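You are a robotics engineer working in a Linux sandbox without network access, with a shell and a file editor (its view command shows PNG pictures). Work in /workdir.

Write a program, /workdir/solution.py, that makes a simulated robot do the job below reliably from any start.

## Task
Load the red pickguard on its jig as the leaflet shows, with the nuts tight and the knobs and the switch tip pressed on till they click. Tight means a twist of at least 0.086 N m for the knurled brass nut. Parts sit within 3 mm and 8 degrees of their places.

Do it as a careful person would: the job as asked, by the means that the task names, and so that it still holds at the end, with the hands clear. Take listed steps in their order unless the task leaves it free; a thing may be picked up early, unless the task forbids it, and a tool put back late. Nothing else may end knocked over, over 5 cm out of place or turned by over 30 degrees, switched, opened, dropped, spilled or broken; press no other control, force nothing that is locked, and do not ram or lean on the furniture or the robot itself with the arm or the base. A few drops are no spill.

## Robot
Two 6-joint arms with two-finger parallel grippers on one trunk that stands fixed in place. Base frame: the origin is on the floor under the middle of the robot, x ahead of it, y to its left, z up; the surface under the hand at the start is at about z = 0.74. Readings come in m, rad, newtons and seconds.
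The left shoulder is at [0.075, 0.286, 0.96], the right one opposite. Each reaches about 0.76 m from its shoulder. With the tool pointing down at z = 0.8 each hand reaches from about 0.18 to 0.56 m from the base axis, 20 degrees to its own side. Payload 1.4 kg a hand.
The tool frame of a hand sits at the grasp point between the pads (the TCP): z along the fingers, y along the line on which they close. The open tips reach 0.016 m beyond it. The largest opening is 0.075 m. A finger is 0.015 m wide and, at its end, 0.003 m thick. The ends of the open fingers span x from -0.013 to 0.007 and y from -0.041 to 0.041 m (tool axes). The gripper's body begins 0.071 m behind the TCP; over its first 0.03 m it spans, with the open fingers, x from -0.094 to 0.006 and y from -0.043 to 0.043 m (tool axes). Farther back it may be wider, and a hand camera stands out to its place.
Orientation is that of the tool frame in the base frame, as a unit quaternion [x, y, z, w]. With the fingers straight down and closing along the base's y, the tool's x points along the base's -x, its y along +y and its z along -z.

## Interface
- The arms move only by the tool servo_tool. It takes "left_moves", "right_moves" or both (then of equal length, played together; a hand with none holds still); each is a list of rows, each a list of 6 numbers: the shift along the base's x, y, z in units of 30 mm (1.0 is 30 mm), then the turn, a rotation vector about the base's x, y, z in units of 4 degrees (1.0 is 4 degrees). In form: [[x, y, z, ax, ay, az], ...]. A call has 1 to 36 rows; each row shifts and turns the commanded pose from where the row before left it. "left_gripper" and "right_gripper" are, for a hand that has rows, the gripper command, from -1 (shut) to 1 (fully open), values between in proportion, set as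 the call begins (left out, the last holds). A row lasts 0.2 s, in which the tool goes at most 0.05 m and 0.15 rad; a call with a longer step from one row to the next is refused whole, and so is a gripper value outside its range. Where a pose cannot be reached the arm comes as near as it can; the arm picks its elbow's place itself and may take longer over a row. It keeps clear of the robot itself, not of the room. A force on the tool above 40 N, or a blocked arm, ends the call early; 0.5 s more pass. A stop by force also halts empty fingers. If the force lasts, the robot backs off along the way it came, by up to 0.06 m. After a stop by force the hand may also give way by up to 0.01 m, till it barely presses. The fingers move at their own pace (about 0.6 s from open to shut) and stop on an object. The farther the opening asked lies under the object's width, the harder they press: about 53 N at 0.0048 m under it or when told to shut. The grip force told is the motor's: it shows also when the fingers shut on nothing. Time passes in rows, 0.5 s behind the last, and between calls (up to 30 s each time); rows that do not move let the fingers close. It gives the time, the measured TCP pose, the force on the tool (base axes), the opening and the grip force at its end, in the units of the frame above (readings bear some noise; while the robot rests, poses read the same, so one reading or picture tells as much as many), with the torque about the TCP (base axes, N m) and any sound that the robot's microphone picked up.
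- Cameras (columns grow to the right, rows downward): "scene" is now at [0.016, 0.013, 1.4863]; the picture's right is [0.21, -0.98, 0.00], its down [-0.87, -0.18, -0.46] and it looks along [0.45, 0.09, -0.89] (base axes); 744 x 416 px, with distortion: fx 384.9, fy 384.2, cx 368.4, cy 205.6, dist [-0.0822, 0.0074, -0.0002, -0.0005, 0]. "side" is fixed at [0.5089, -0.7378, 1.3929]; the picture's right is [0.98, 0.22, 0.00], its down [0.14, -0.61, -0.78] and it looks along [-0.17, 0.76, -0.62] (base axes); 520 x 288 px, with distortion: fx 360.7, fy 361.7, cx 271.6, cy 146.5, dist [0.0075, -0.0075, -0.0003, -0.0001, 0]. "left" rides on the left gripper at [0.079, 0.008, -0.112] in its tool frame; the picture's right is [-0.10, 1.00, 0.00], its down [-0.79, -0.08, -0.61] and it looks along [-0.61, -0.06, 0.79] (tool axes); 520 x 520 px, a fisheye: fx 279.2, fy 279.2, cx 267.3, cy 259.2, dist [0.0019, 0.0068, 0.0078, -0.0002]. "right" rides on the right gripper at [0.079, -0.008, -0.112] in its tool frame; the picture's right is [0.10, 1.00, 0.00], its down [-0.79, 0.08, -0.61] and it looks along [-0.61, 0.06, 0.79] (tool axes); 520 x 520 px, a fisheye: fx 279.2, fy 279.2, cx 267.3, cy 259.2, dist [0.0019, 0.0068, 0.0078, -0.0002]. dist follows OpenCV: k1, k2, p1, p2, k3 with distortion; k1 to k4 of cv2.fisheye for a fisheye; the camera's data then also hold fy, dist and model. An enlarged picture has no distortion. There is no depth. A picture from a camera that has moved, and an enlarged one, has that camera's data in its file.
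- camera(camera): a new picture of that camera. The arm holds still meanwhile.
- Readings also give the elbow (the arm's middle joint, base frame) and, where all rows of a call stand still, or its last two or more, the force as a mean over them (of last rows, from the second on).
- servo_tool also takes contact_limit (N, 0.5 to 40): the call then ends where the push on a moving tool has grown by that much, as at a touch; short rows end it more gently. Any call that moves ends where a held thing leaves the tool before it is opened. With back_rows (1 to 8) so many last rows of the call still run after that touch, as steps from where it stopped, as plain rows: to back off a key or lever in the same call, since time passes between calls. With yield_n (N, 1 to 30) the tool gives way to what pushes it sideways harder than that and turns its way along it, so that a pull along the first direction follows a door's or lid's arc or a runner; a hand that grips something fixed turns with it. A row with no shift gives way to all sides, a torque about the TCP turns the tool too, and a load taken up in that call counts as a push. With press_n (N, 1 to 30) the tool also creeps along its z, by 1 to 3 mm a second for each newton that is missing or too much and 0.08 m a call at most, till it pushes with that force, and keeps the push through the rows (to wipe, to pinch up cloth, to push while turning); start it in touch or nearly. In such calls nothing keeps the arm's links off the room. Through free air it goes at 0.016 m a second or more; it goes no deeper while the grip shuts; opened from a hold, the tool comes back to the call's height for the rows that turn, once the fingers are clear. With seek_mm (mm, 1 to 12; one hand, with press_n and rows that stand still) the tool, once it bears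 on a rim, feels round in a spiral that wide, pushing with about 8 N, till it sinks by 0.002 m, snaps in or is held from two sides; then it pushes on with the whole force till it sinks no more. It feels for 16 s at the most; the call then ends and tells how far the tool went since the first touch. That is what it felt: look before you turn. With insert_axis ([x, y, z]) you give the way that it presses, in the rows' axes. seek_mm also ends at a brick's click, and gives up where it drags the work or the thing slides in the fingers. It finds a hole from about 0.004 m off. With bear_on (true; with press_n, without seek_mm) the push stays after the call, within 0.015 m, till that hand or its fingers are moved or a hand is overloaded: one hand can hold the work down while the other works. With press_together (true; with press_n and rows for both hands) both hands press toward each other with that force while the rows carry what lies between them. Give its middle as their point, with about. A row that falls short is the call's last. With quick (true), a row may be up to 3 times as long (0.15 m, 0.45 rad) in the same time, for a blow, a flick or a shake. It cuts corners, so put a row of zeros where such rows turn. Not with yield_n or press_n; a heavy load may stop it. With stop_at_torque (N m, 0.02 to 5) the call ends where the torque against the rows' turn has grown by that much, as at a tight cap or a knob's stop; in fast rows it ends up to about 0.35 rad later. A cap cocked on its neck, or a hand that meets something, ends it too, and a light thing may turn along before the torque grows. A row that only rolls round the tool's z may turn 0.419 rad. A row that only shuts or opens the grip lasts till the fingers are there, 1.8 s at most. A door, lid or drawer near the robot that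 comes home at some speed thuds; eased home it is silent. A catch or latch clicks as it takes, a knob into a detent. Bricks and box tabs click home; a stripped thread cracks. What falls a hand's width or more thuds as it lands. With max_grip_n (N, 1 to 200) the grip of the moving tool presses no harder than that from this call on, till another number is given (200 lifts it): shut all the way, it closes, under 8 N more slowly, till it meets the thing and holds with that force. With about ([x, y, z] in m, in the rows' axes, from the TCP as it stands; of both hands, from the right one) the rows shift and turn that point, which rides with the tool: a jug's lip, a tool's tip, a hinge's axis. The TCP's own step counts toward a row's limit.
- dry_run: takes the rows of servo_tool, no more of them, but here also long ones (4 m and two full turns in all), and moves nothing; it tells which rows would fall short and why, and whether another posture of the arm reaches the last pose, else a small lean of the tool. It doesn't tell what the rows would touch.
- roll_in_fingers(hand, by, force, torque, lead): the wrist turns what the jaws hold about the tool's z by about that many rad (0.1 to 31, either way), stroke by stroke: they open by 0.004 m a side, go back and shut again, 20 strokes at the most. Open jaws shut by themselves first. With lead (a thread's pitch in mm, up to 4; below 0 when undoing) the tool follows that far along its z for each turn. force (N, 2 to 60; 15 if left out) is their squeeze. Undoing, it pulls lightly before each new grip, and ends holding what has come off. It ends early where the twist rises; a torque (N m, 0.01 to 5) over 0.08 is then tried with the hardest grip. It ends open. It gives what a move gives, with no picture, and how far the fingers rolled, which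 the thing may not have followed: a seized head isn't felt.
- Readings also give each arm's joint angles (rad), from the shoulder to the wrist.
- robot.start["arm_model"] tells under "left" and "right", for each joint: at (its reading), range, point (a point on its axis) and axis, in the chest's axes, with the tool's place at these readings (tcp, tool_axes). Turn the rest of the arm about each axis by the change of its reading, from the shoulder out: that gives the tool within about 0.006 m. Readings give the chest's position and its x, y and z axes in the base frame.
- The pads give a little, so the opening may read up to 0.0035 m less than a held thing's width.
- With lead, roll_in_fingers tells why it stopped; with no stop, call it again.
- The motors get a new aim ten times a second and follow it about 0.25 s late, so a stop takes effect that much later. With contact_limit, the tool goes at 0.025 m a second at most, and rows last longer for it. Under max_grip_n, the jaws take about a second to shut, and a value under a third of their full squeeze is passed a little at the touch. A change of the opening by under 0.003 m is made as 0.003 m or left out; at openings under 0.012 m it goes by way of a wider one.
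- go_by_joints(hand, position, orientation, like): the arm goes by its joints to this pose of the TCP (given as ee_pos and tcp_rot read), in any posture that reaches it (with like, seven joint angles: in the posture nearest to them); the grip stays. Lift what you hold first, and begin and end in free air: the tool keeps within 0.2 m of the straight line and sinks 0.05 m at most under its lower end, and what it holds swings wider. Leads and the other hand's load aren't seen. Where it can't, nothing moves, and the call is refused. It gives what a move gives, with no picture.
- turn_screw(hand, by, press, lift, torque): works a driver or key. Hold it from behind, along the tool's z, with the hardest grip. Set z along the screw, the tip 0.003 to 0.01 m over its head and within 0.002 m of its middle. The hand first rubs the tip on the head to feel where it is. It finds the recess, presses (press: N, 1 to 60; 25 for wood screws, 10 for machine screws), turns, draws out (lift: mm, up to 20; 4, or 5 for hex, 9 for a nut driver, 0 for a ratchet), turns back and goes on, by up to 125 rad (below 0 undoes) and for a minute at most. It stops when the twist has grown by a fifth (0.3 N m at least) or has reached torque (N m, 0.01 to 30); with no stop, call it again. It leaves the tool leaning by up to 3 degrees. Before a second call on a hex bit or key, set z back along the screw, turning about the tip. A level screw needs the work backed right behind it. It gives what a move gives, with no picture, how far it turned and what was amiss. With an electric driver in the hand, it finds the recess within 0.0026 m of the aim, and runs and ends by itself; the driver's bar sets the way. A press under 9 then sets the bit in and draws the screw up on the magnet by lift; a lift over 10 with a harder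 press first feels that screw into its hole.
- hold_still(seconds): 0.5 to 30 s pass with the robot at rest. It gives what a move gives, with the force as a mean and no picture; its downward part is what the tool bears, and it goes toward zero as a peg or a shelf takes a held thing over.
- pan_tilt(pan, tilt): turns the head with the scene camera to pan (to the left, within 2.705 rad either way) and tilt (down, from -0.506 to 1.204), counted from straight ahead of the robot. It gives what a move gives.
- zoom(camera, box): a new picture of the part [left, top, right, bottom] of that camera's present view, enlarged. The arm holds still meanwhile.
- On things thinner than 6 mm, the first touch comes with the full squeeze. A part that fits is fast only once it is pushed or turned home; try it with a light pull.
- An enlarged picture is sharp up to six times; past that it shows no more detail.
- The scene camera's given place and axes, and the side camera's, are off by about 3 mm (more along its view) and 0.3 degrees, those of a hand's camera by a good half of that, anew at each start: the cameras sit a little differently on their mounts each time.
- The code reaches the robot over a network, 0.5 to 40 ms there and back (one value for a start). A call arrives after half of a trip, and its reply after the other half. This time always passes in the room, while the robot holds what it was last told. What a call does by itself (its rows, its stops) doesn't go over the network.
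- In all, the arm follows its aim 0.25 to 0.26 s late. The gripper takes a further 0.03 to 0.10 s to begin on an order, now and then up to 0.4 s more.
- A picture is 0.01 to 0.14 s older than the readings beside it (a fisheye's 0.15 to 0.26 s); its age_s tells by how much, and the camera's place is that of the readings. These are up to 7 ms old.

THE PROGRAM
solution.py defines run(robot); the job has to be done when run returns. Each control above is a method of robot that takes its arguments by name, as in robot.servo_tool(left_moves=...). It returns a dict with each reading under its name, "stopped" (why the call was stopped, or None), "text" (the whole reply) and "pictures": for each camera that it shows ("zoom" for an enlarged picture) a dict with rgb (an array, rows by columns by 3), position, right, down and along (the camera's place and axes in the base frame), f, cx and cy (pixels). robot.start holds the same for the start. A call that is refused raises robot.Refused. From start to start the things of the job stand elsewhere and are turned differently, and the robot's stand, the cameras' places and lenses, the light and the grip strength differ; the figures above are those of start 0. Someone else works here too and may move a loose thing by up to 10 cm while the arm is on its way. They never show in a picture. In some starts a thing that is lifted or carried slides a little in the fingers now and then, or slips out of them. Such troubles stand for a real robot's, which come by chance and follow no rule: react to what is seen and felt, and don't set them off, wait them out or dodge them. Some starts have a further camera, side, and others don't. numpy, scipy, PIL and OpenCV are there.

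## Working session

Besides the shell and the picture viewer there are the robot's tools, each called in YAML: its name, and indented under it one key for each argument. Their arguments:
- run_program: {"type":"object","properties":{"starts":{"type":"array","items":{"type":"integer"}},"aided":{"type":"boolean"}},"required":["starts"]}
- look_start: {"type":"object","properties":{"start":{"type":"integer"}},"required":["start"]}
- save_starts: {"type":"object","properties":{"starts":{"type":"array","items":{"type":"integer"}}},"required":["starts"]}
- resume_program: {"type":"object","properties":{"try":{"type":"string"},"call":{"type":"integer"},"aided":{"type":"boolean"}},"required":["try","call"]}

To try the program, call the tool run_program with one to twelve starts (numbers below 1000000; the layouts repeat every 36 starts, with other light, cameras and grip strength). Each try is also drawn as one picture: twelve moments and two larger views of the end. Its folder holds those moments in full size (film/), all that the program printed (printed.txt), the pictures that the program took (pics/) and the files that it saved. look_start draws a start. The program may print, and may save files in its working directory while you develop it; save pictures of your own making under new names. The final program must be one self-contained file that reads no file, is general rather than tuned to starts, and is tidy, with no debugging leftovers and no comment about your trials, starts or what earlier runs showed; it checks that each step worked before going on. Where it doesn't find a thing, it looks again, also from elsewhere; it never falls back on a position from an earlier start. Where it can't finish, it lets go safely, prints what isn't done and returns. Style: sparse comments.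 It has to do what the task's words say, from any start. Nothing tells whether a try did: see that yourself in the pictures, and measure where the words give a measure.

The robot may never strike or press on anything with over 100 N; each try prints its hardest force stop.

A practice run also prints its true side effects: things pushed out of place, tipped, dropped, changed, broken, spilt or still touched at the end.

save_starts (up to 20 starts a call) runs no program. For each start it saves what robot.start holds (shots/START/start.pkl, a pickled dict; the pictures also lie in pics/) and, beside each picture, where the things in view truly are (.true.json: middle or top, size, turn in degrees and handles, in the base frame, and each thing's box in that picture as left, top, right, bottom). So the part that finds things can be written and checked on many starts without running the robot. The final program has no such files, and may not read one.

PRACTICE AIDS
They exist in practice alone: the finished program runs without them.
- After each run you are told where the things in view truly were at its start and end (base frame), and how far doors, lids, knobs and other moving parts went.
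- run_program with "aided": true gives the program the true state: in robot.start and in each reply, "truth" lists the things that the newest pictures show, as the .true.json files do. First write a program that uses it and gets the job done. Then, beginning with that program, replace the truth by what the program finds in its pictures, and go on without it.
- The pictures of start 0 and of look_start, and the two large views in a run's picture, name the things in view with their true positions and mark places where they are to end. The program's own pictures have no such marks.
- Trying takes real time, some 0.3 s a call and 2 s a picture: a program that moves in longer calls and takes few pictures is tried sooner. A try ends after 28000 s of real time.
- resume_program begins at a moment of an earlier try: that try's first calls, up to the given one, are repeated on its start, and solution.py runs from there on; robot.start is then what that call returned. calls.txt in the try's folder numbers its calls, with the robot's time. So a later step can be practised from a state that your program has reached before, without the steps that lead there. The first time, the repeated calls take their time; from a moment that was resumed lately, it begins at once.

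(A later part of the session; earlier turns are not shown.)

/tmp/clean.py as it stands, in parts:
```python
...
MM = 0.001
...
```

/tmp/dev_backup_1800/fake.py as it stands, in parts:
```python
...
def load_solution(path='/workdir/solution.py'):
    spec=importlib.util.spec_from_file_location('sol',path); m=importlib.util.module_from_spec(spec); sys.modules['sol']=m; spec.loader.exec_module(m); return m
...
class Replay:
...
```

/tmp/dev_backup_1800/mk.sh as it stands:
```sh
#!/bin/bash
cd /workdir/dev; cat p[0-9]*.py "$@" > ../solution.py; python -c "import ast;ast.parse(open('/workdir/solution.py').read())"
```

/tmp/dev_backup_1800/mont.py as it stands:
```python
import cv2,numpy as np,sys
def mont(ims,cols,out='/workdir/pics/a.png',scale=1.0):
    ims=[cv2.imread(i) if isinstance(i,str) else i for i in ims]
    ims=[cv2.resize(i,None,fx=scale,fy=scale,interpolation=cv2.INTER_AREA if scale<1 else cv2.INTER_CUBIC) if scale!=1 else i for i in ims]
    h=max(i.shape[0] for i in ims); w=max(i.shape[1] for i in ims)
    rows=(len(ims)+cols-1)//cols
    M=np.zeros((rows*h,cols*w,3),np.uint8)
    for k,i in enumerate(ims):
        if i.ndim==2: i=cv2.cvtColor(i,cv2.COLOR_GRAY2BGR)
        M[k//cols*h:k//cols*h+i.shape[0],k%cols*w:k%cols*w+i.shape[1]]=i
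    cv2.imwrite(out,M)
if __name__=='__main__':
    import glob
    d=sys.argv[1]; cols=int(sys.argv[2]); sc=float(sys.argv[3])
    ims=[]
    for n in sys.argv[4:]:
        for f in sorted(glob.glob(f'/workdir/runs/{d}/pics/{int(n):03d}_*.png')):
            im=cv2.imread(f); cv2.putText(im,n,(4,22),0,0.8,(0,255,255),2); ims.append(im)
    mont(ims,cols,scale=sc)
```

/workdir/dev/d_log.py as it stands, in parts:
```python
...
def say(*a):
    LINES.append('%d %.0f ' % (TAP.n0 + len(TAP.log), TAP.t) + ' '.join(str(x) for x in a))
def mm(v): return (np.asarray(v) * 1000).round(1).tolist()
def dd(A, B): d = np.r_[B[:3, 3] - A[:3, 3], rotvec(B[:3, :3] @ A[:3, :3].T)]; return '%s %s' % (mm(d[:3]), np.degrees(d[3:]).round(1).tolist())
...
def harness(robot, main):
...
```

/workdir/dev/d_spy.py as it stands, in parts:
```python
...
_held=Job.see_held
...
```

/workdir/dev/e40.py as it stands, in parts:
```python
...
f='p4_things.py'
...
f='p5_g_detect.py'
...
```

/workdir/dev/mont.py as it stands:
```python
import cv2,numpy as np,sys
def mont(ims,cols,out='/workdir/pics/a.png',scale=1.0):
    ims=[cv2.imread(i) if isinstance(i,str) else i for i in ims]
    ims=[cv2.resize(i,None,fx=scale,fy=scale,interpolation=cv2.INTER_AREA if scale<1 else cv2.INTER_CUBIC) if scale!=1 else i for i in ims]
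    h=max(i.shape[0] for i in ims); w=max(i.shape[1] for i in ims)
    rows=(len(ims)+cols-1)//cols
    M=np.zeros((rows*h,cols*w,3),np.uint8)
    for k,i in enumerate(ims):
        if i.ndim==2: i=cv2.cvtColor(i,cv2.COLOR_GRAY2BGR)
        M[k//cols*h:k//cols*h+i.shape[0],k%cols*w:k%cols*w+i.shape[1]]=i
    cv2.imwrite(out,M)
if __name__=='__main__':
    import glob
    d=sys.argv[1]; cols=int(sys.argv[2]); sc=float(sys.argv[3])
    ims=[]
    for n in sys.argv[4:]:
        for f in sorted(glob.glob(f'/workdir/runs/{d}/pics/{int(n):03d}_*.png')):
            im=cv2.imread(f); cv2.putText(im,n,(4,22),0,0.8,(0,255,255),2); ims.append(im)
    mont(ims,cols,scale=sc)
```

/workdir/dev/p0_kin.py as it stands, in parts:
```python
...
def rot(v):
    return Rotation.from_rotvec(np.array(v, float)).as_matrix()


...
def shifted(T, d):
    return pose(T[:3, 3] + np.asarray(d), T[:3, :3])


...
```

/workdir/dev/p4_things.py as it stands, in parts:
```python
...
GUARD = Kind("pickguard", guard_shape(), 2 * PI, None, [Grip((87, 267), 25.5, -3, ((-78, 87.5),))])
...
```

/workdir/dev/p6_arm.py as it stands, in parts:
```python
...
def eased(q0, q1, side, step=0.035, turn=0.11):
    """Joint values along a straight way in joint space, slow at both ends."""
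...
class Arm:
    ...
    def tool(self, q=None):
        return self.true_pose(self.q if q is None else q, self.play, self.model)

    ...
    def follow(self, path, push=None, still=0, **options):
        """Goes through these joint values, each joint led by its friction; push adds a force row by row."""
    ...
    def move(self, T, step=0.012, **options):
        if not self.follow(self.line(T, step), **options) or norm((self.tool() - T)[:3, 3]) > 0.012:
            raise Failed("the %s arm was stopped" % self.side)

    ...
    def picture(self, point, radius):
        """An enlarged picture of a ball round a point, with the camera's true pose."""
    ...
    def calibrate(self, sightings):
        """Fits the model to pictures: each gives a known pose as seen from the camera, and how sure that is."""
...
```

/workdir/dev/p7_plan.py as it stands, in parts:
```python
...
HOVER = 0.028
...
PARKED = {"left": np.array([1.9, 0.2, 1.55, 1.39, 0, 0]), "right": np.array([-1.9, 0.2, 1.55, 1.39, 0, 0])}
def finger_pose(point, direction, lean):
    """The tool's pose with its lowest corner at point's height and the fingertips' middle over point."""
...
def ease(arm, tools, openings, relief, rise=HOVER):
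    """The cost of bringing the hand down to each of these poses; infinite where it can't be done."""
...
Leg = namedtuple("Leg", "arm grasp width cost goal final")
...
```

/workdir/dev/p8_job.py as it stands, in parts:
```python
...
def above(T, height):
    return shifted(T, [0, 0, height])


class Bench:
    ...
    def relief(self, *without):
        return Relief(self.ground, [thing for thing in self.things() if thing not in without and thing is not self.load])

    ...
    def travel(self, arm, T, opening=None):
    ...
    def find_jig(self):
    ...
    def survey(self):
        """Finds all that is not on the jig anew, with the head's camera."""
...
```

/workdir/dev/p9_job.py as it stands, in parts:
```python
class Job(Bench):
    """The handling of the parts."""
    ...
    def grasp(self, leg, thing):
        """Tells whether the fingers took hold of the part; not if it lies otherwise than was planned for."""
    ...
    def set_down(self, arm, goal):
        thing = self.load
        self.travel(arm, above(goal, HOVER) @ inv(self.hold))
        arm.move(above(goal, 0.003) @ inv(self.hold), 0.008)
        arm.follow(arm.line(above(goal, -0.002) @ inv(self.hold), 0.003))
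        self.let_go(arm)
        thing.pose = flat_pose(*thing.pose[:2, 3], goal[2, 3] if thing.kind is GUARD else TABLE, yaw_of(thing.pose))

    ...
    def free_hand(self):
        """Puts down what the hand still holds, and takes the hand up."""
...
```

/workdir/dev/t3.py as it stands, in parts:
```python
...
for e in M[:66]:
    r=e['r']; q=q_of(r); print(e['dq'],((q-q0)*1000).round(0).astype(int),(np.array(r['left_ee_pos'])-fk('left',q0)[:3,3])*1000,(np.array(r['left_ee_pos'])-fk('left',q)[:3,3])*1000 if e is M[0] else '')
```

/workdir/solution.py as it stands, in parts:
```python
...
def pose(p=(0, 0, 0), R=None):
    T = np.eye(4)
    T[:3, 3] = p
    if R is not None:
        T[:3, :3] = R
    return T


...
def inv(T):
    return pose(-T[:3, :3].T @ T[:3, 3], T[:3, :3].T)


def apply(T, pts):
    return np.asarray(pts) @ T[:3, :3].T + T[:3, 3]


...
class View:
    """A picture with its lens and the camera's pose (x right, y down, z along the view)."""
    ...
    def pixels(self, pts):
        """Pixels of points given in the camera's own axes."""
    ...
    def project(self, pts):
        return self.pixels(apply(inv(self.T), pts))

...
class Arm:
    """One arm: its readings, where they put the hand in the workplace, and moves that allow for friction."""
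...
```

```bash
cd /workdir/dev; cat p3_fit.py p5_find.py
```

```text
def tones(view, blur):
    """Smoothed brightness and two colour differences, on a scale where equal ratios count alike."""
    cache = view.__dict__.setdefault("tones", {})
    if blur not in cache:
        image = np.log(cv2.GaussianBlur(view.rgb.astype(np.float32), (0, 0), blur) + 25)
        mix = np.array([[0.33, 0.42, 0.25], [0.8, 0, -0.8], [0.5, -1.0, 0.5]], np.float32)
        cache[blur] = cv2.transform(image, mix)
    return cache[blur]


def image_edges(view, C, samples):
    """Pixels and inward image normals of edge samples whose frame lies at C in the camera's."""
    uv = view.pixels(apply(C, samples[:, :3]))
    along = view.pixels(apply(C, samples[:, :3] + 1e-4 * samples[:, 3:6])) - uv
    along /= np.maximum(np.linalg.norm(along, axis=1, keepdims=True), 1e-9)
    return uv, np.c_[along[:, 1], -along[:, 0]]


def contrast(gradient, polarity):
    plain = np.sqrt((gradient ** 2).sum(-1))
    return np.where(polarity == 0, plain, np.maximum(gradient[..., 0] * polarity, 0))


def find_edges(view, uv, normal, polarity, reach):
    """How far along each normal the best edge lies, and its strength from 0 to 1."""
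    step = max(1.0, reach / 10)
    blur = 0.7 if step < 1.3 else 1.5 if step < 2.6 else 3.0
    offsets = np.arange(-np.ceil(reach / step) - 2, np.ceil(reach / step) + 3) * step
    line = uv[:, None] + normal[:, None] * offsets[:, None]
    side = normal[:, None, ::-1] * [1.2, -1.2] * step
    profile = sum(view.sample(line + k * side, tones(view, blur)) for k in (-1, 0, 1)) / 3
    response = contrast(profile[:, 2:] - profile[:, :-2], polarity[:, None])
    left, middle, right = response[:, :-2], response[:, 1:-1], response[:, 2:]
    strength = middle / (middle + 0.08)
    merit = strength * np.exp(-0.7 * (offsets[2:-2] / reach) ** 2) * ((middle >= left) & (middle > right))
    rows, best = np.arange(len(uv)), merit.argmax(1)
    a, b, c = left[rows, best], middle[rows, best], right[rows, best]
    fraction = np.clip(0.5 * (a - c) / np.minimum(a - 2 * b + c, -1e-6), -0.5, 0.5)
    return offsets[2:-2][best] + fraction * step, strength[rows, best] * (merit[rows, best] > 0)


def nudge(x):
    return pose(x[:3], rot(x[3:]))


def difference(A, B):
    """The small motion, in A's axes, that leads from A to B."""
    D = inv(A) @ B
    return np.r_[D[:3, 3], rotvec(D[:3, :3])]


Fit = namedtuple("Fit", "pose support count info")


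def fit_pose(views, edges, start, prior, sigma, reaches=(10, 6, 4, 2.5, 2.5), scatter=3.0):
    """Moves a pose till its edges lie on those in the pictures, held near prior by sigma.

    edges(view, pose) gives the samples that can be seen; sigma is in the prior's axes."""
    T = start
    stiffness = np.diag(1 / np.array(sigma, float) ** 2) if np.ndim(sigma) == 1 else sigma
    support, count, info = 0.0, 0, np.zeros((6, 6))
    for reach in reaches:
        found = []
        for view in views:
            samples = edges(view, T)
            uv, normal = image_edges(view, inv(view.T) @ T, samples)
            keep = view.inside(uv, 3)
            if keep.sum() > 3:
                samples, uv, normal = samples[keep], uv[keep], normal[keep]
                offset, strength = find_edges(view, uv, normal, samples[:, 6], reach)
                C = inv(view.T) @ T
                slopes = [((view.pixels(apply(C @ nudge(d), samples[:, :3])) - uv) * normal).sum(1) / 1e-5
                          for d in np.eye(6) * 1e-5]
                found.append(np.column_stack([offset, strength] + slopes))
        if not found:
            break
        found = np.vstack(found)
        offset, strength, J = found[:, 0], found[:, 1], found[:, 2:]
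        pull, x = difference(T, prior), np.zeros(6)
        for width in reach * np.array([1.0, 0.6, 0.4, 0.3, 0.25, 0.25]):
            weight = strength ** 2 / (1 + ((offset - J @ x) / width) ** 2) ** 2 / (scatter * reach * 0.15) ** 2
            info = (J * weight[:, None]).T @ J
            x = np.linalg.solve(info + stiffness, J.T @ (weight * offset) + stiffness @ pull)
        T = T @ nudge(x)
        fair = np.maximum(1.0, 0.00025 * np.linalg.norm(J[:, :3], axis=1))
        support, count = float(np.mean(strength * np.exp(-0.5 * ((offset - J @ x) / fair) ** 2))), len(found)
    return Fit(T, support, count, info)


def edge_maps(view, cell):
    """Coarse maps of edge strength for 16 directions: unsigned ones, then signed ones."""
    cache = view.__dict__.setdefault("maps", {})
    if cell not in cache:
        small = cv2.resize(tones(view, 0.7), None, fx=1 / cell, fy=1 / cell, interpolation=cv2.INTER_AREA)
        gx, gy = (cv2.Sobel(small, cv2.CV_32F, *d, scale=0.25) for d in ((1, 0), (0, 1)))
        along = [gx * np.cos(a) + gy * np.sin(a) for a in np.arange(16) * PI / 8]
        plain = [np.sqrt((g ** 2).sum(-1)) for g in along[:8]]
        maps = [plain[i] - 0.7 * plain[(i + 4) % 8] for i in range(8)] * 2
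        maps += [g[..., 0] - 0.7 * np.abs(along[(i + 4) % 16][..., 0]) for i, g in enumerate(along)]
        maps = np.maximum(np.array(maps, np.float32), 0)
        cache[cell] = maps / (maps + 0.1)
    return cache[cell]


def shift_scores(view, T, samples, cell, span):
    """How well the edges match when their image is shifted by up to span cells."""
    uv, normal = image_edges(view, inv(view.T) @ T, samples)
    maps = edge_maps(view, cell)
    layer = np.round(np.arctan2(normal[:, 1], normal[:, 0]) * 8 / PI + 8 * (samples[:, 6] < 0)).astype(int) % 16
    layer += 16 * (samples[:, 6] != 0)
    total, size = np.zeros((2 * span + 1,) * 2, np.float32), 2 * span + 1
    for k, (u, v) in zip(layer, np.round((uv + 0.5) / cell - 0.5).astype(int) - span):
        u0, v0 = max(u, 0), max(v, 0)
        patch = maps[k, v0:max(v + size, 0), u0:max(u + size, 0)]
        total[v0 - v:v0 - v + patch.shape[0], u0 - u:u0 - u + patch.shape[1]] += patch
    return total / max(len(samples), 1)


def out_of_view(view, pts, things):
    """Which points lie behind these things or the robot."""
    eye = view.T[:3, 3]
    hidden = SLAB.hides(eye, pts)
    for thing in things:
        back = inv(thing.pose)
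        hidden |= thing.shape.hides(apply(back, eye), apply(back, pts), -0.0003 if thing.kind is JIG else -0.00005)
    if view.tool is not None:
        back = inv(view.tool)
        hidden |= hand_hides(apply(back, eye), apply(back, pts), view.width)
    return hidden


def visible_edges(view, thing, T, others):
    """The thing's edge samples at pose T that neither the other things nor the hand hide."""
    edges = thing.shape.edges[thing.shape.shown(apply(inv(T), view.T[:3, 3]))]
    edges = edges[view.inside(view.project(apply(T, edges[:, :3])), -30)]
    return edges[~out_of_view(view, apply(T, edges[:, :3]), [other for other in others if other is not thing])]


def by_its_board(view, pot, things, span):
    """A pot's pose, turned about the shaft to where the brown of its board shows; a hidden board keeps its heading."""
    grid = np.mgrid[-22:22:0.4, -22:22:0.4].reshape(2, -1).T
    grid = grid[np.abs(np.linalg.norm(grid, axis=1) - 17) < 4.5]
    pts = apply(pot.pose, raised(grid, 10.7) * MM)
    seen = ~out_of_view(view, pts, [pot] + things) & view.inside(view.project(pts))
    if not seen.any():
        return pot.pose
    miss = (view.sample(view.project(pts[seen]), tones(view, 0.7)) - view.arm.wood - (-0.6, 0.04, 0.09)) / (0.45, 0.12, 0.04)
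    brown, (x, y) = np.exp(-0.5 * (miss ** 2).sum(1)) - 0.35, grid[seen].T
    turns = np.arange(-span, span, 0.01)
    scores = [brown[(np.abs(x * c + y * s - 12) < 6.2) & (np.abs(y * c - x * s) < 9.1)].sum() for c, s in zip(np.cos(turns), np.sin(turns))]
    return pot.pose @ pose(R=rot_z(turns[np.argmax(scores - 8 * np.abs(turns))]))


def carried(edges, T):
    return np.c_[apply(T, edges[:, :3]), edges[:, 3:6] @ T[:3, :3].T, edges[:, 6]]


def best_shift(view, poses, edges, reach, cell=3):
    """The best match of one of these poses, slid along its level by up to reach; with its score."""
    best = (-1.0, None)
    for T in poses:
        samples = edges(view, T)
        if len(samples) < 8:
            continue
        middle = apply(T, samples[:, :3].mean(0))
        span = int(reach * view.f[0] / norm(middle - view.T[:3, 3]) / cell) + 1
        scores = cv2.GaussianBlur(shift_scores(view, T, samples[::1 + len(samples) // 250], cell, span), (0, 0), 0.7)
        row, column = np.unravel_index(scores.argmax(), scores.shape)
        if scores[row, column] > best[0]:
            there = view.on_plane(view.project(middle) + cell * np.array([column - span, row - span]), middle[2])
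            best = (float(scores[row, column]), shifted(T, there - middle))
    return best


def turned(T, angle, about):
    return pose(about, rot_z(angle)) @ pose(-np.asarray(about)) @ T


def world_prior(T, shift, turn):
    """Stiffness in a pose's own axes for errors of these sizes along and about the base's."""
    R = np.kron(np.eye(2), T[:3, :3])
    return R.T @ np.diag(1 / np.r_[shift, turn] ** 2) @ R


def fit_thing(view, thing, others, sigma, reaches, start=None):
    start = thing.pose if start is None else start
    return fit_pose([view], lambda view, T: visible_edges(view, thing, T, others), start, start, sigma, reaches)
```

```bash
cd /workdir/dev; cat p5_g_detect.py p2_shape.py; cat fake.py | head -60
```

```text
def silhouette(view, shape, T, corner=(0, 0), size=None):
    mask = np.zeros(size or (view.h, view.w), np.uint8)
    for solid in shape.solids:
        uv = np.clip(view.project(apply(T, solid.corners)) - corner, -2e4, 2e4)
        cv2.fillConvexPoly(mask, cv2.convexHull(np.round(uv * 8).astype(np.int32)), 1, shift=3)
    return mask


def widened(mask, cells):
    return cv2.dilate(mask, cv2.getStructuringElement(cv2.MORPH_ELLIPSE, (2 * cells + 1,) * 2))


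def running_median(image, reach, axis):
    pad = [(reach * (k == axis),) * 2 for k in range(3)]
    window = np.sort(np.lib.stride_tricks.sliding_window_view(np.pad(image, pad, constant_values=np.nan), 2 * reach + 1, axis))
    return np.nan_to_num(np.take_along_axis(window, np.isfinite(window).sum(-1, keepdims=True) // 2, -1)[..., 0], nan=9.0)


def standing_out(flat, bare):
    """From 0 to 1, how unlike the bench a pixel is, whose colour runs in stripes along or across it."""
    image = tones(flat, 0.7)
    bench, gaps = np.where(bare[..., None] > 0, image, np.nan), []
    for axis, sparse in enumerate((bench[::6], bench[:, ::6])):
        usual = cv2.resize(running_median(sparse, 15, axis), (flat.w, flat.h), interpolation=cv2.INTER_NEAREST)
        gaps.append(np.linalg.norm((image - usual) * np.float32([1, 1.5, 2]), axis=-1))
    return np.clip((np.minimum(*gaps) - 0.08) / 0.2, 0, 1) * bare


def window(image, centre, half):
    return cv2.getRectSubPix(image, (2 * half + 1,) * 2, tuple(map(float, centre)))


def match_kind(flat, odd, kind, level, uv, span):
    """The best pose for this kind near a pixel of the level picture, by its edges and by the patch that it covers."""
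    best, point = (1.1, None), flat.on_plane(uv, level + kind.shape.centre[2])
    half = int(1.5 * kind.shape.radius / flat.cell) + 6
    patch, tries = window(odd, uv, half + span), []
    for yaw in np.arange(0, kind.period or 0.01, min(0.003 / kind.shape.radius, 0.3)):
        T = flat_pose(*(point - rot_z(yaw) @ kind.shape.centre)[:2], level, yaw)
        inside = silhouette(flat, kind.shape, T, uv - half, (2 * half + 1,) * 2)
        round_it = widened(inside, 5) - widened(inside, 1)
        template = (inside / max(inside.sum(), 1) - round_it / max(round_it.sum(), 1)).astype(np.float32)
        tries.append((T, cv2.matchTemplate(patch, template, cv2.TM_CCORR)))
    enough = max(0.1, max(scores.max() for _, scores in tries) - 0.25)
    for T, scores in tries:
        if scores.max() > enough:
            samples = kind.shape.edges[kind.shape.shown(apply(inv(T), flat.T[:3, 3]))]
            scores += 2 * cv2.GaussianBlur(shift_scores(flat, T, samples[::1 + len(samples) // 120], 1, span), (0, 0), 0.6)
            row, column = np.unravel_index(scores.argmax(), scores.shape)
            if scores[row, column] > best[0]:
                there = flat.on_plane(uv + [column - span, row - span], point[2])
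                best = (float(scores[row, column]), shifted(T, there - point))
    return best


def wood_tone(view, jig):
    uv = view.project(apply(jig.pose, np.mgrid[-0.14:0.14:0.005, -0.1:0.1:0.005, 0:1].reshape(3, -1).T))
    return np.median(view.sample(uv[view.inside(uv)], tones(view, 0.7)), 0)


def colour_misfit(view, thing, wood):
    inner = cv2.erode(silhouette(view, thing.shape, thing.pose), np.ones((3, 3), np.uint8)) > 0
    if not inner.any():
        return np.inf
    miss = tones(view, 0.7)[inner].mean(0) - wood - thing.kind.colour
    spread = [0.5 if miss[0] > 0 and thing.name in SHINY else 0.2, 0.045 if thing.name == TIP.name else 0.12, 0.07]
    return float(((miss / spread) ** 2).sum())


def in_view(flat, view, things, level, support):
    """The pixels of a level picture that show the bench, or the top of a support, with nothing known in front."""
    hidden = silhouette(flat, SLAB, np.eye(4))
    for thing in things:
        if support is None or (thing is not support and apply(thing.pose, thing.shape.corners)[:, 2].max() > level):
            hidden |= silhouette(flat, thing.shape, thing.pose)
    if view.tool is not None:
        pts = flat.on_plane(np.stack(np.meshgrid(np.arange(0, flat.w, 4), np.arange(0, flat.h, 4)), -1), level)
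        back = inv(view.tool)
        hand = hand_hides(apply(back, view.T[:3, 3]), apply(back, pts.reshape(-1, 3)), view.width).reshape(pts.shape[:2])
        hidden |= widened(cv2.resize(hand.astype(np.uint8), (flat.w, flat.h)), 4)
    for outline in support.shape.marks[1:] if support else ():
        cv2.fillConvexPoly(hidden, cv2.convexHull(flat.project(apply(support.pose, outline[:, :3])).round().astype(np.int32)), 1)
    bare = (1 - widened(hidden, 2)) * flat.covered
    return bare if support is None else bare * silhouette(flat, support.shape, support.pose)


def find_parts(views, low, high, wanted, things, wood, support=None):
    """Looks in pictures from one place for the parts whose names are wanted, on the bench or on top of a support."""
    level = TABLE if support is None else support.pose[2, 3] + TOPS[support.name]
    flat = level_view(views, level, np.subtract(low, 0.03), np.add(high, 0.03), 0.001)
    odd = standing_out(flat, in_view(flat, views[0], things, level, support)).astype(np.float32)
    found = []

    @cache
    def rate(name, x, y, w, h, area):
        kind, uv = next(kind for kind in PARTS + FALLEN if kind.name == name), np.array([x + w // 2, y + h // 2])
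        point = flat.on_plane(uv, level)
        if area < 0.5 * (kind.shape.radius / flat.cell) ** 2 or (point[:2] < low).any() or (point[:2] > high).any():
            return 0.0, None
        score, T = match_kind(flat, odd, kind, level, uv, int(np.clip(max(w, h) / 2 - 500 * kind.shape.radius, 8, 60)))
        if T is None:
            return 0.0, None
        thing = Thing(kind, T)
        view = max(views, key=lambda view: np.minimum(view.project(point), [view.w, view.h] - view.project(point)).min())
        fit = fit_thing(view, thing, things, world_prior(T, [0.002, 0.002, 0.0001], [0.001, 0.001, 0.08]), (4, 3, 2.5))
        thing.pose = fit.pose
        return score + 2 * fit.support - 0.25 * max(0.0, colour_misfit(flat, thing, wood) - 2), thing

    def lacking(kind):
        return wanted.count(part_name(kind)) > sum(thing.name == part_name(kind) for thing in found)

    def best_match(kind):
        solid = cv2.morphologyEx((odd > 0.5).astype(np.uint8), cv2.MORPH_OPEN, np.ones((3, 3), np.uint8))
        patches = [tuple(patch) for patch in cv2.connectedComponentsWithStats(widened(solid, 2))[2][1:]]
        for patch in sorted(patches, key=lambda patch: -rate(kind.name, *patch)[0]):
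            merit, thing = rate(kind.name, *patch)
            if merit < 2.3 or thing.near(found + [other for other in things if other.kind.colour], 0.01):
                continue
            rivals = (rate(rival.name, *patch) for rival in PARTS if lacking(rival) and part_name(rival) != part_name(kind) and merit < 3.5)
            if not any(other > merit and norm(rival.centre() - thing.centre()) < 0.012 for other, rival in rivals):
                return thing

    for kind in PARTS * 2 + FALLEN:
        while lacking(kind) and (thing := best_match(kind)):
            found.append(thing)
            odd *= 1 - widened(silhouette(flat, thing.shape, thing.pose), 3)
    return found


MM = 0.001


def ring(r, n=24, centre=(0, 0), start=0.0):
    a = start + np.arange(n) * 2 * PI / n
    return np.c_[centre[0] + r * np.cos(a), centre[1] + r * np.sin(a)]


def rectangle(x0, x1, y0, y1):
    return np.array([[x0, y0], [x1, y0], [x1, y1], [x0, y1]], float)


def box(length, width):
    return rectangle(-length / 2, length / 2, -width / 2, width / 2)


def stadium(length, width, n=10):
    a = np.linspace(-PI / 2, PI / 2, n + 1)
    end = np.c_[(length - width) / 2 + width / 2 * np.cos(a), width / 2 * np.sin(a)]
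    return np.vstack([end, -end])


def tapered(half_length, half_width, straight, end):
    half = np.array([[straight, -half_width], [half_length, -end], [half_length, end], [straight, half_width]])
    return np.vstack([half, -half])


def placed(outline, x, y, degrees=0.0):
    return outline @ rot_z(np.radians(degrees))[:2, :2].T + [x, y]


def raised(outline, z):
    return np.c_[outline, np.full(len(outline), z)]


def loft(*levels):
    return np.array([raised(outline, z) for outline, z in levels])


def prism(outline, z0, z1):
    return loft((outline, z0), (outline, z1))


def lathe(*profile, n=28):
    return loft(*[(ring(r, n), z) for r, z in profile])


def unit(v):
    return v / np.linalg.norm(v, axis=-1, keepdims=True)


def line_samples(a, b, step, polarity, face1, face2, crease):
    """Rows of position, direction, polarity, the two faces' normals and a flag for sharp edges."""
    n = max(1, int(norm(b - a) / step + 0.437))
    margin = 0.06 if n > 1 else 0.0
    return [np.r_[(a + (b - a) * s) * MM, unit(b - a), polarity, face1, face2, crease]
            for s in margin + (1 - 2 * margin) * (np.arange(n) + 0.5) / n]


def mark(outline, z, polarity=0, step=2.0, closed=True, face=(0, 0, 1)):
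    """Edges of an anticlockwise outline on a level face; polarity +1 if it is brighter inside, -1 if darker."""
    pts = raised(outline, z)
    pairs = zip(pts, np.roll(pts, -1, 0) if closed else pts[1:])
    return np.array([row for a, b in pairs for row in line_samples(a, b, step, polarity * face[2], face, face, 1)])


def side_normals(body):
    return unit(np.cross(np.roll(body, -1, 1)[:-1] - body[:-1], body[1:] - body[:-1]))


def body_edges(body, step, creases):
    n = body.shape[1]
    faces = np.vstack([np.tile([0, 0, -1.0], (1, n, 1)), side_normals(body), np.tile([0, 0, 1.0], (1, n, 1))])
    rows = []
    for level, pts in enumerate(body):
        for i in range(n):
            pairs = [(pts[(i + 1) % n], faces[level, i], faces[level + 1, i])]
            if level + 1 < len(body):
                pairs.append((body[level + 1, i], faces[level + 1, i - 1], faces[level + 1, i]))
            for end, one, two in pairs:
                rows += line_samples(pts[i], end, step, 0, one, two, creases and one @ two < 0.6)
    return np.array(rows)


class Solid:
    """A convex body as the planes round it, from its corners in mm."""

    def __init__(self, corners):
        self.corners = np.reshape(corners, (-1, 3)) * MM
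        planes = np.unique(ConvexHull(self.corners).equations.round(7), axis=0)
        self.normals, self.offsets = planes[:, :3], -planes[:, 3]

    def distance(self, pts):
        return (pts @ self.normals.T - self.offsets).max(-1)

    def hides(self, eye, pts, grow=-0.00005):
        depth = self.offsets + grow - pts @ self.normals.T
        speed = (eye - pts) @ self.normals.T
        speed[np.abs(speed) < 1e-12] = 1e-12
        t = depth / speed
        return np.where(speed < 0, t, 0).max(1, initial=0) < np.where(speed > 0, t, 1).min(1, initial=1)


class Shape:
    """A thing's convex bodies with the edges that a camera can see on it; bulk only takes up room."""

    def __init__(self, bodies, marks=(), bulk=(), step=2.0, creases=True):
        self.solids = [Solid(body) for body in list(bodies) + list(bulk)]
        self.marks = list(marks)
        self.edges = np.vstack([body_edges(body, step, creases) for body in bodies] + self.marks)
        self.measure()

    def measure(self):
        self.corners = np.vstack([solid.corners for solid in self.solids])
        self.centre = (self.corners.min(0) + self.corners.max(0)) / 2
        self.radius = np.linalg.norm(self.corners - self.centre, axis=1).max()

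    def moved(self, T):
        shape = copy(self)
        shape.solids = [Solid(apply(T, solid.corners) / MM) for solid in self.solids]
        shape.edges = self.edges.copy()
        for k in (0, 3, 7, 10):
            shape.edges[:, k:k + 3] = self.edges[:, k:k + 3] @ T[:3, :3].T + (k == 0) * T[:3, 3]
        shape.measure()
        return shape

    def hides(self, eye, pts, grow=-0.00005):
        hidden = np.zeros(len(pts), bool)
        near = np.linalg.norm(np.cross(unit(pts - eye), self.centre - eye), axis=1) < self.radius + 0.002
        if near.any():
            hidden[near] = np.any([solid.hides(eye, pts[near], grow) for solid in self.solids], 0)
        return hidden

    def shown(self, eye):
        """Which edge samples can be seen from this point in the shape's own axes."""
        e = self.edges
        one, two = (((eye - e[:, :3]) * e[:, k:k + 3]).sum(1) > 0 for k in (7, 10))
        keep = np.flatnonzero((one != two) | (one & (e[:, 13] > 0)))
        return keep[~self.hides(eye, e[keep, :3])]
# kinematic stand-in that only checks that the code runs (pictures come from a logged run or are blank)
import pickle,sys,glob,cv2,numpy as np,importlib.util
def load_solution(path='/workdir/solution.py'):
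    spec=importlib.util.spec_from_file_location('sol',path); m=importlib.util.module_from_spec(spec); sys.modules['sol']=m; spec.loader.exec_module(m); return m
class Diverged(BaseException): pass
class Replay:
    fake=True
    class Refused(Exception): pass
    def __init__(s,run):
        s.d=pickle.load(open(f'/workdir/runs/{run}/log.pkl','rb')); s.start=s.d['start']; s.i=0
        s.files=[f for f in sorted(glob.glob(f'/workdir/runs/{run}/pics/*.png'),key=lambda f:int(f.split('/')[-1].split('_')[0])) if not f.split('/')[-1].startswith('000_')]
        s.pic={}; k=0
        n=sum(len(r['pictures']) for _,_,r in s.d['log']); k=len(s.files)-n
        for i,(name,kw,r) in enumerate(s.d['log']):
            for c in r['pictures']: s.pic[i+1]=s.files[k]; k+=1
    def __getattr__(s,name):
        def call(**kw):
            if s.i>=len(s.d['log']) or s.d['log'][s.i][0]!=name: raise Diverged(f'call {s.i+1}: {name}')
            r=dict(s.d['log'][s.i][2]); s.i+=1
            r['pictures']={c:dict(p,rgb=cv2.imread(s.pic[s.i])[:,:,::-1]) for c,p in r['pictures'].items()}
            return r
        return call
def sheet(run,calls,cols=4,size=460,out='/workdir/pics/a.png',marks=True):
    from mont import mont
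    R=Replay(run); ims=[]
    for c in calls:
        c=min(R.pic,key=lambda k:abs(k-c-0.1)); im=cv2.imread(R.pic[c]); k=size/im.shape[1]; im=cv2.resize(im,None,fx=k,fy=k,interpolation=cv2.INTER_AREA if k<1 else cv2.INTER_CUBIC)
        for j,(n,who,uv) in enumerate([m for m in R.d['marks'] if m[0]==c and marks]):
            for u in (uv+0.5)*k-0.5:
                if abs(u).max()<3000: cv2.circle(im,(int(u[0]*16),int(u[1]*16)),11,[(0,255,0),(255,0,255),(0,0,255),(255,255,0)][j%4],-1,cv2.LINE_AA,4)
        cv2.putText(im,str(c),(4,22),0,0.7,(0,255,255),2); ims.append(im)
    mont(ims,min(cols,len(ims)),out)
if __name__=='__main__':
    if sys.argv[1]=='replay':
        m=load_solution(); m.run(Replay(sys.argv[2])); open('/workdir/pics/trace.txt','w').write('\n'.join(m.LINES)+'\n')
    else: sheet(sys.argv[1],[int(x) for x in sys.argv[4:]],int(sys.argv[2]),int(sys.argv[3]))
```

```bash
cd /workdir/runs; for r in 036_start37 036_start44 036_start52 039_start110 039_start80 039_start88 039_start85 039_start81 039_start75; do awk -v r=$r '/STEP 11 /{on=1} on&&/PICK/{p=$0; sub(/.*lean/,"lean",p); printf "%s %s ", r, p} on&&/ grip /{printf "w%s ", $NF} on&&/see_held/{s=$0; sub(/.*see_held/,"",s); gsub(/ +/," ",s); gsub(/, /,",",s); n++; if(n<=3) printf "\n     %s %s", $1, s} /SEATED pickguard/{print ""; exit}' $r/trace.txt; done
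```

```text
036_start37 lean -0 final w24.0 
     418  sup 0.67 n 148 [-0.2,-0.2,-0.2] [-1.6,-1.3,2.4]
     420  sup 0.72 n 148 [-0.1,-0.3,0.1] [0.6,1.4,0.4]
     422  sup 0.73 n 148 [-0.0,-0.2,0.3] [-0.2,0.2,-0.0]w35.2 
036_start44 lean -0 final w24.3 
     461  sup 0.76 n 158 [-0.1,0.1,-0.1] [-0.4,-0.2,1.8]
     463  sup 0.70 n 158 [0.1,-0.2,0.2] [0.3,0.1,0.2]
     465  sup 0.72 n 158 [-0.1,-0.0,0.1] [-0.0,0.0,-0.1]w35.3 
036_start52 lean -0 final w24.2 
     1476  sup 0.50 n 168 [0.3,0.1,0.4] [-2.6,0.4,-0.1]
     1478  sup 0.66 n 159 [0.4,-0.0,0.1] [2.1,-0.3,1.5]
     1480  sup 0.68 n 161 [-0.1,-0.4,0.2] [0.3,-0.4,0.0]w35.1 
039_start110 lean -0 final w25.5 w24.7 
     834  sup 0.50 n 177 [0.5,-0.5,-1.0] [-1.7,4.6,-0.6]
     837  sup 0.53 n 200 [-0.1,-0.4,-1.6] [-1.4,3.8,0.4]
     839  sup 0.53 n 199 [-0.0,-0.2,-0.1] [-0.1,0.2,0.0]w35.4 
039_start80 lean -0 final w25.5 w24.6 
     602  sup 0.54 n 187 [0.2,-0.1,-0.2] [-1.5,5.1,0.2]
     605  sup 0.53 n 204 [-0.0,-0.5,-1.8] [-1.8,5.9,0.6]
     607  sup 0.55 n 206 [-0.1,-0.1,-0.2] [-0.2,0.7,0.1]w35.4 
039_start88 lean -0 final w25.5 w25.0 
     547  sup 0.46 n 176 [-0.0,-0.3,1.4] [-1.3,2.9,-0.6]w35.6 039_start88 lean -12 final w26.0 w24.7 
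     587  sup 0.65 n 139 [0.8,-0.2,-0.7] [-1.0,2.5,-0.8]
     590  sup 0.80 n 139 [0.2,-0.0,-0.1] [-0.2,0.4,0.1]w35.4 
039_start85 lean -0 final w25.0 w24.5 
     620  sup 0.79 n 142 [0.0,0.0,0.1] [0.8,-0.9,-0.3]
     623  sup 0.73 n 143 [-0.1,-0.2,-0.3] [-0.6,0.7,-0.1]
     625  sup 0.70 n 142 [0.0,-0.2,-0.2] [-0.2,0.3,0.0]w35.4 
039_start81 lean 12 final w25.0 w24.1 
     565  sup 0.64 n 202 [-0.0,-0.2,-0.3] [0.0,0.1,0.5]
     568  sup 0.59 n 202 [-0.1,-0.3,-0.3] [-0.3,0.1,0.1]
     570  sup 0.53 n 202 [-0.0,-0.2,-0.2] [-0.1,0.1,0.0]w35.1 
039_start75 lean -0 final w25.2 w24.6 
     668  sup 0.54 n 172 [0.7,-0.2,-0.6] [-1.1,2.5,-0.7]
     671  sup 0.68 n 175 [-0.1,-0.1,-0.2] [-0.3,0.4,0.0]
     673  sup 0.64 n 177 [0.1,0.0,-0.0] [-0.0,0.2,0.1]w35.5 
```

```bash
cd /workdir/dev; grep -n "^GUARD = " old038.py ../runs/036_start37/solution.py ../runs/030_start10/solution.py | cut -c1-200; cat > t70.py <<'E'
from fake import *
from mont import mont
m=load_solution()
ims=[]
for run,c in (('036_start37',418),('036_start44',461),('039_start80',602),('039_start110',834),('039_start85',620),('039_start81',565)):
    R=Replay(run); c=min(R.pic,key=lambda k:abs(k-c-0.1)); im=cv2.imread(R.pic[c]); p=R.d['log'][c-1][2]['pictures']['zoom']
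    v=m.View(dict(p,rgb=im[:,:,::-1])); 
    a=m.Arm(R,'left'); 
    uv=v.pixels(m.apply(m.inv(a.mount),np.array([0,0,0.012]))) if False else None
    r=R.d['log'][c-2][2]; T=m.pose(r['left_ee_pos'],m.Rotation.from_quat(r['left_tcp_rot']).as_matrix())
    uv=v.project(m.apply(T,np.array([0,0,0.010])))
    h=int(v.f[0]*0.16); crop=cv2.getRectSubPix(im,(2*h,2*h),tuple(map(float,uv))); crop=cv2.resize(crop,(450,450),interpolation=cv2.INTER_CUBIC)
    cv2.putText(crop,run,(4,22),0,0.7,(0,255,255),2); ims.append(crop)
mont(ims,3,'/workdir/pics/a.png')
E
python t70.py
```

```text
old038.py:545:GUARD = Kind("pickguard", guard_shape(), 2 * PI, None, [Grip(ACROSS, 25.5, -3, ((-76.5, 87.5),))])
../runs/036_start37/solution.py:541:GUARD = Kind("pickguard", guard_shape(), 2 * PI, None, [Grip(ACROSS, 25.5, -3, ((-76.5, 87.5),))])
../runs/030_start10/solution.py:529:GUARD = Kind("pickguard", guard_shape(), 2 * PI, None, [Grip(ACROSS, 25.5, -3, ((-76.5, 87.5),))])
```

View /workdir/pics/a.png

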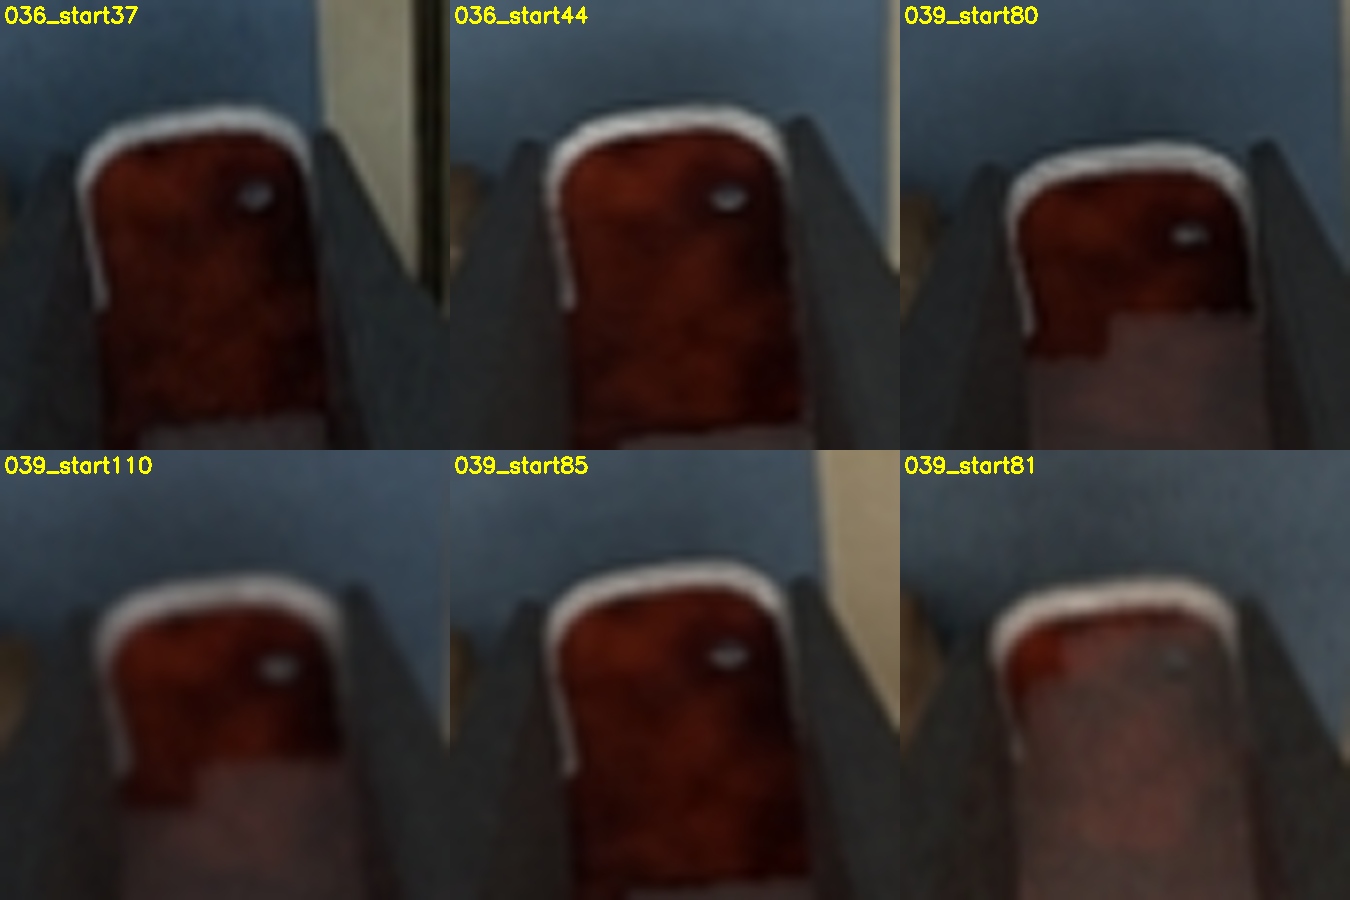

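```bash
cd /workdir/dev; cat d_main.py mk.sh; sed -n 1,200p d_spy.py | cut -c1-170 | head -90; cat p9z_run.py
```

```text
_run=run
def run(robot): harness(robot,_run)
#!/bin/bash
cd /workdir/dev; cat p[0-9]*.py "$@" > ../solution.py
[ $# -gt 0 ] && sed -i 's/^                return thing$/                thing.merit = merit; return thing/' ../solution.py
python -c "import ast;ast.parse(open('/workdir/solution.py').read())"
spy(Arm,'calibrate',lambda s,r,*a:'%.2f %s'%(r,(s.model*1000).round(0).astype(int).tolist() if len(a[0])>7 else ''))
spy(Arm,'settle',lambda s,r,T,hold=np.eye(4),*a,**k:'err %s at %s'%(mm(r),dd(T,s.tool()@hold)))
spy(Arm,'move',lambda s,r,T,*a,**k:dd(T,s.tool()))
spy(Arm,'grip',lambda s,r,*a,**k:mm(s.width))
spy(Arm,'swing',lambda s,r,T,axis,angle,force=0,*a,**k:'%s %.2f twist %.2f w %s %s'%(r,angle,s.twist,mm(s.width),dd(turned(T,angle,axis),s.tool())))
spy(Arm,'steady_twist',lambda s,r:'%.3f'%r)
spy(Job,'descend',lambda s,r,arm,level,f:'f %s above %s z %s F %s %s'%(f,mm((arm.tool()@s.hold)[2,3]-level),mm((arm.tool()@s.hold)[2,3]-JIG_TOP),TAP.log[-1][2].get(arm.si
_feel=Arm.feel
def feel(s,goal,hold,*a,**k):
    st=Arm.step; T=[]
    def step(s,*a): st(s,*a); T.append('%.1f,%.1f,%.1f'%tuple(((s.tool()@hold)-goal)[:3,3]*1000))
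    Arm.step=step
    try: r=_feel(s,goal,hold,*a,**k)
    finally: Arm.step=st
    if a[-1]!=1: say('   feel',r,' '.join(T),dd(goal,s.tool()@hold).split('] ')[1]); return r
Arm.feel=feel
spy(Job,'sight',lambda s,r,arm,p,*a,**k:('part-point %s'%mm(s.load.pose[:3,3]-p)+' %.1f'%np.degrees(wrap(yaw_of(s.load.pose),PI/18)) if s.load.kind is not GUARD else 'gua
def listing(s): return ' '.join('%s(%.0f,%.0f,%.0f|%.0f)'%(t.kind.name[:7],*t.pose[:3,3]*1000,np.degrees(yaw_of(t.pose))) for t in s.loose+list(s.fixtures.values()))+' MI
spy(Job,'survey',lambda s,r:'jig %s '%mm(s.jig.pose[:3,3])+listing(s))
spy(Job,'look_round',lambda s,r,*a:listing(s))
spy(Job,'inspect',lambda s,r,t,*a:'%s %s %.0f'%(t.kind.name,mm(t.pose[:3,3]),np.degrees(yaw_of(t.pose))))
spy(Job,'slide',lambda s,r,t:'SLID')
spy(Job,'stand_up',lambda s,r,*a:'STOOD')
spy(Job,'put_aside',lambda s,r,*a:'ASIDE')
spy(Job,'resume',lambda s,r,*a:'RESUMED')
spy(Job,'check_seated',lambda s,r:'SEATED %s %s'%(s.mounted[-1].name,dd(s.mounted[-1].seat,s.mounted[-1].pose)))
_pick=Job.grasp
def pick(s,leg,thing):
    say('PICK',thing.kind.name,leg.arm.side,mm(thing.pose[:3,3]),'w',mm(leg.width),'lean %.0f'%np.degrees(np.arcsin(-leg.grasp[2,0])),'final' if leg.final else 'via %s'%m
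Job.grasp=pick
_do=Job.do
def do(s,step):
    snapshot(s); say('STEP',len(s.mounted),step.kind.name)
    try: return _do(s,step)
    except Exception as e: say('FAILED',repr(e)); raise
Job.do=do
_print=print
def print(*a):
    if a[0]!=LINES[-1] and a[0]!=LINES[-1][-150:]: say('PRINT',*a); a=(TAP.n0+len(TAP.log),)+a
    _print(*a)
_bear=Arm.bear
def bear(s,path,forces,point,*a):
    import sys; r=_bear(s,path,forces,point,*a)
    if sys._getframe(1).f_code.co_name=='slide': say('   bear',r,'%.1f'%np.max(forces),mm(apply(s.tool(),point)),TAP.log[-1][2].get(s.side+'_ft_force'))
    return r
Arm.bear=bear
spy(Arm,'touch',lambda s,r,goal,hold:'%s %s'%(r,dd(goal,s.tool()@hold)))
spy(Arm,'find_fingers',lambda s,r,v:s.tips_seen is not None and mm(s.tips_seen-FINGERTIP))
_gauge=Job.gauge
def gauge(s,arm,*a): h=s.hold; _gauge(s,arm,*a); say('   gauge',mm(s.hold[:3,3]-h[:3,3]))
Job.gauge=gauge
_held=Job.see_held
def held(s,view,wide=False):
    h=s.hold; QUIET.add('see_held')
    f=_held(s,view,wide); F=pose((0,0,0.01)); say('   see_held sup %.2f n %d'%(f.support,f.count),dd(np.eye(4),inv(F)@s.hold@inv(h)@F))
    MARKS.append((view.call,'see_held',view.project(apply(s.load.pose,visible_edges(view,s.load,s.load.pose,s.things())[:,:3])).astype(np.float32))); return f
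Job.see_held=held


def run(robot):
    job = Job(robot)
    try:
        job.work()
        print("Done: the pickguard is loaded.")
    except (Failed, robot.Refused) as failure:
        print("Stopped:", failure)
        job.withdraw()
        print("Not done:", ", ".join(step.kind.name for step in STEPS[max(len(job.mounted) - 1, 0):]) or "parking the arm")
```

```bash
cd /workdir/dev; cat > e_guard.py <<'E'
def main(robot):
    job=Job(robot)
    for arm in job.arms: arm.follow(eased(arm.q, PARKED[arm.side], arm.side))
    job.find_jig(); job.survey(); arm=job.arms[0]; job.calibrate(arm)
    guard=[t for t in job.loose if t.kind is GUARD][0]; home=guard.pose.copy()
    V=[(87,-3,-78,0),(90,-3,-76.5,0),(88,-3,-75,22),(88,-7,-76.5,22),(88,-7,-75,32),(88,-7,-78,0),(268,-7,-74.5,0),(268,-7,-74.5,-12),(88,-7,-76,12),(88,-5,-75,42)]
    for d,tips,x,lean in V:
        G=finger_pose(np.r_[x,87.5,tips]*MM,np.radians(d),np.radians(lean))
        c=ease(arm,(guard.pose@G)[None],0.039,job.relief(guard,job.fixtures['stand']))[0]
        if not np.isfinite(c): say('RES',d,tips,x,lean,'infeasible'); continue
        leg=Leg(arm,G,0.0255,0,home,True); out=[]
        try:
            if not job.grasp(leg,guard) and not job.grasp(leg,guard): say('RES not planned'); continue
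            h0=job.hold.copy(); w=arm.width; T0=arm.tool(); F=pose((0,0,0.01))
            def look():
                view=arm.picture(apply(arm.tool()@job.hold,guard.shape.centre),guard.shape.radius+0.008)
                base=job.hold; best=None
                for p in (0,0.08,0.16):
                    job.hold=F@pose(R=rot([0,p,0]))@inv(F)@base; f=_held(job,view,False)
                    f=_held(job,view,True)
                    if best is None or f.support>best[0]+0.03: best=(f.support,job.hold)
                job.hold=best[1]; out.append('%.2f %s'%(best[0],dd(np.eye(4),inv(F)@job.hold@inv(h0)@F)))
            arm.move(above(T0,HOVER),still=2); look()
            for k in range(2):
                job.travel(arm,shifted(T0,[0.0,-0.03,0.11])); job.travel(arm,above(T0,0.05))
            look()
            say('RES',d,tips,x,lean,'w',mm(w),' | '.join(out))
            job.set_down(arm,home)
        except Failed as e:
            say('RES',d,tips,x,lean,'failed',e); job.free_hand(); job.survey(); guard=[t for t in job.loose if t.kind is GUARD][0]
def run(robot): harness(robot,main)
E
./mk.sh d_log.py d_spy.py e_guard.py
```

```text
(no output)
```

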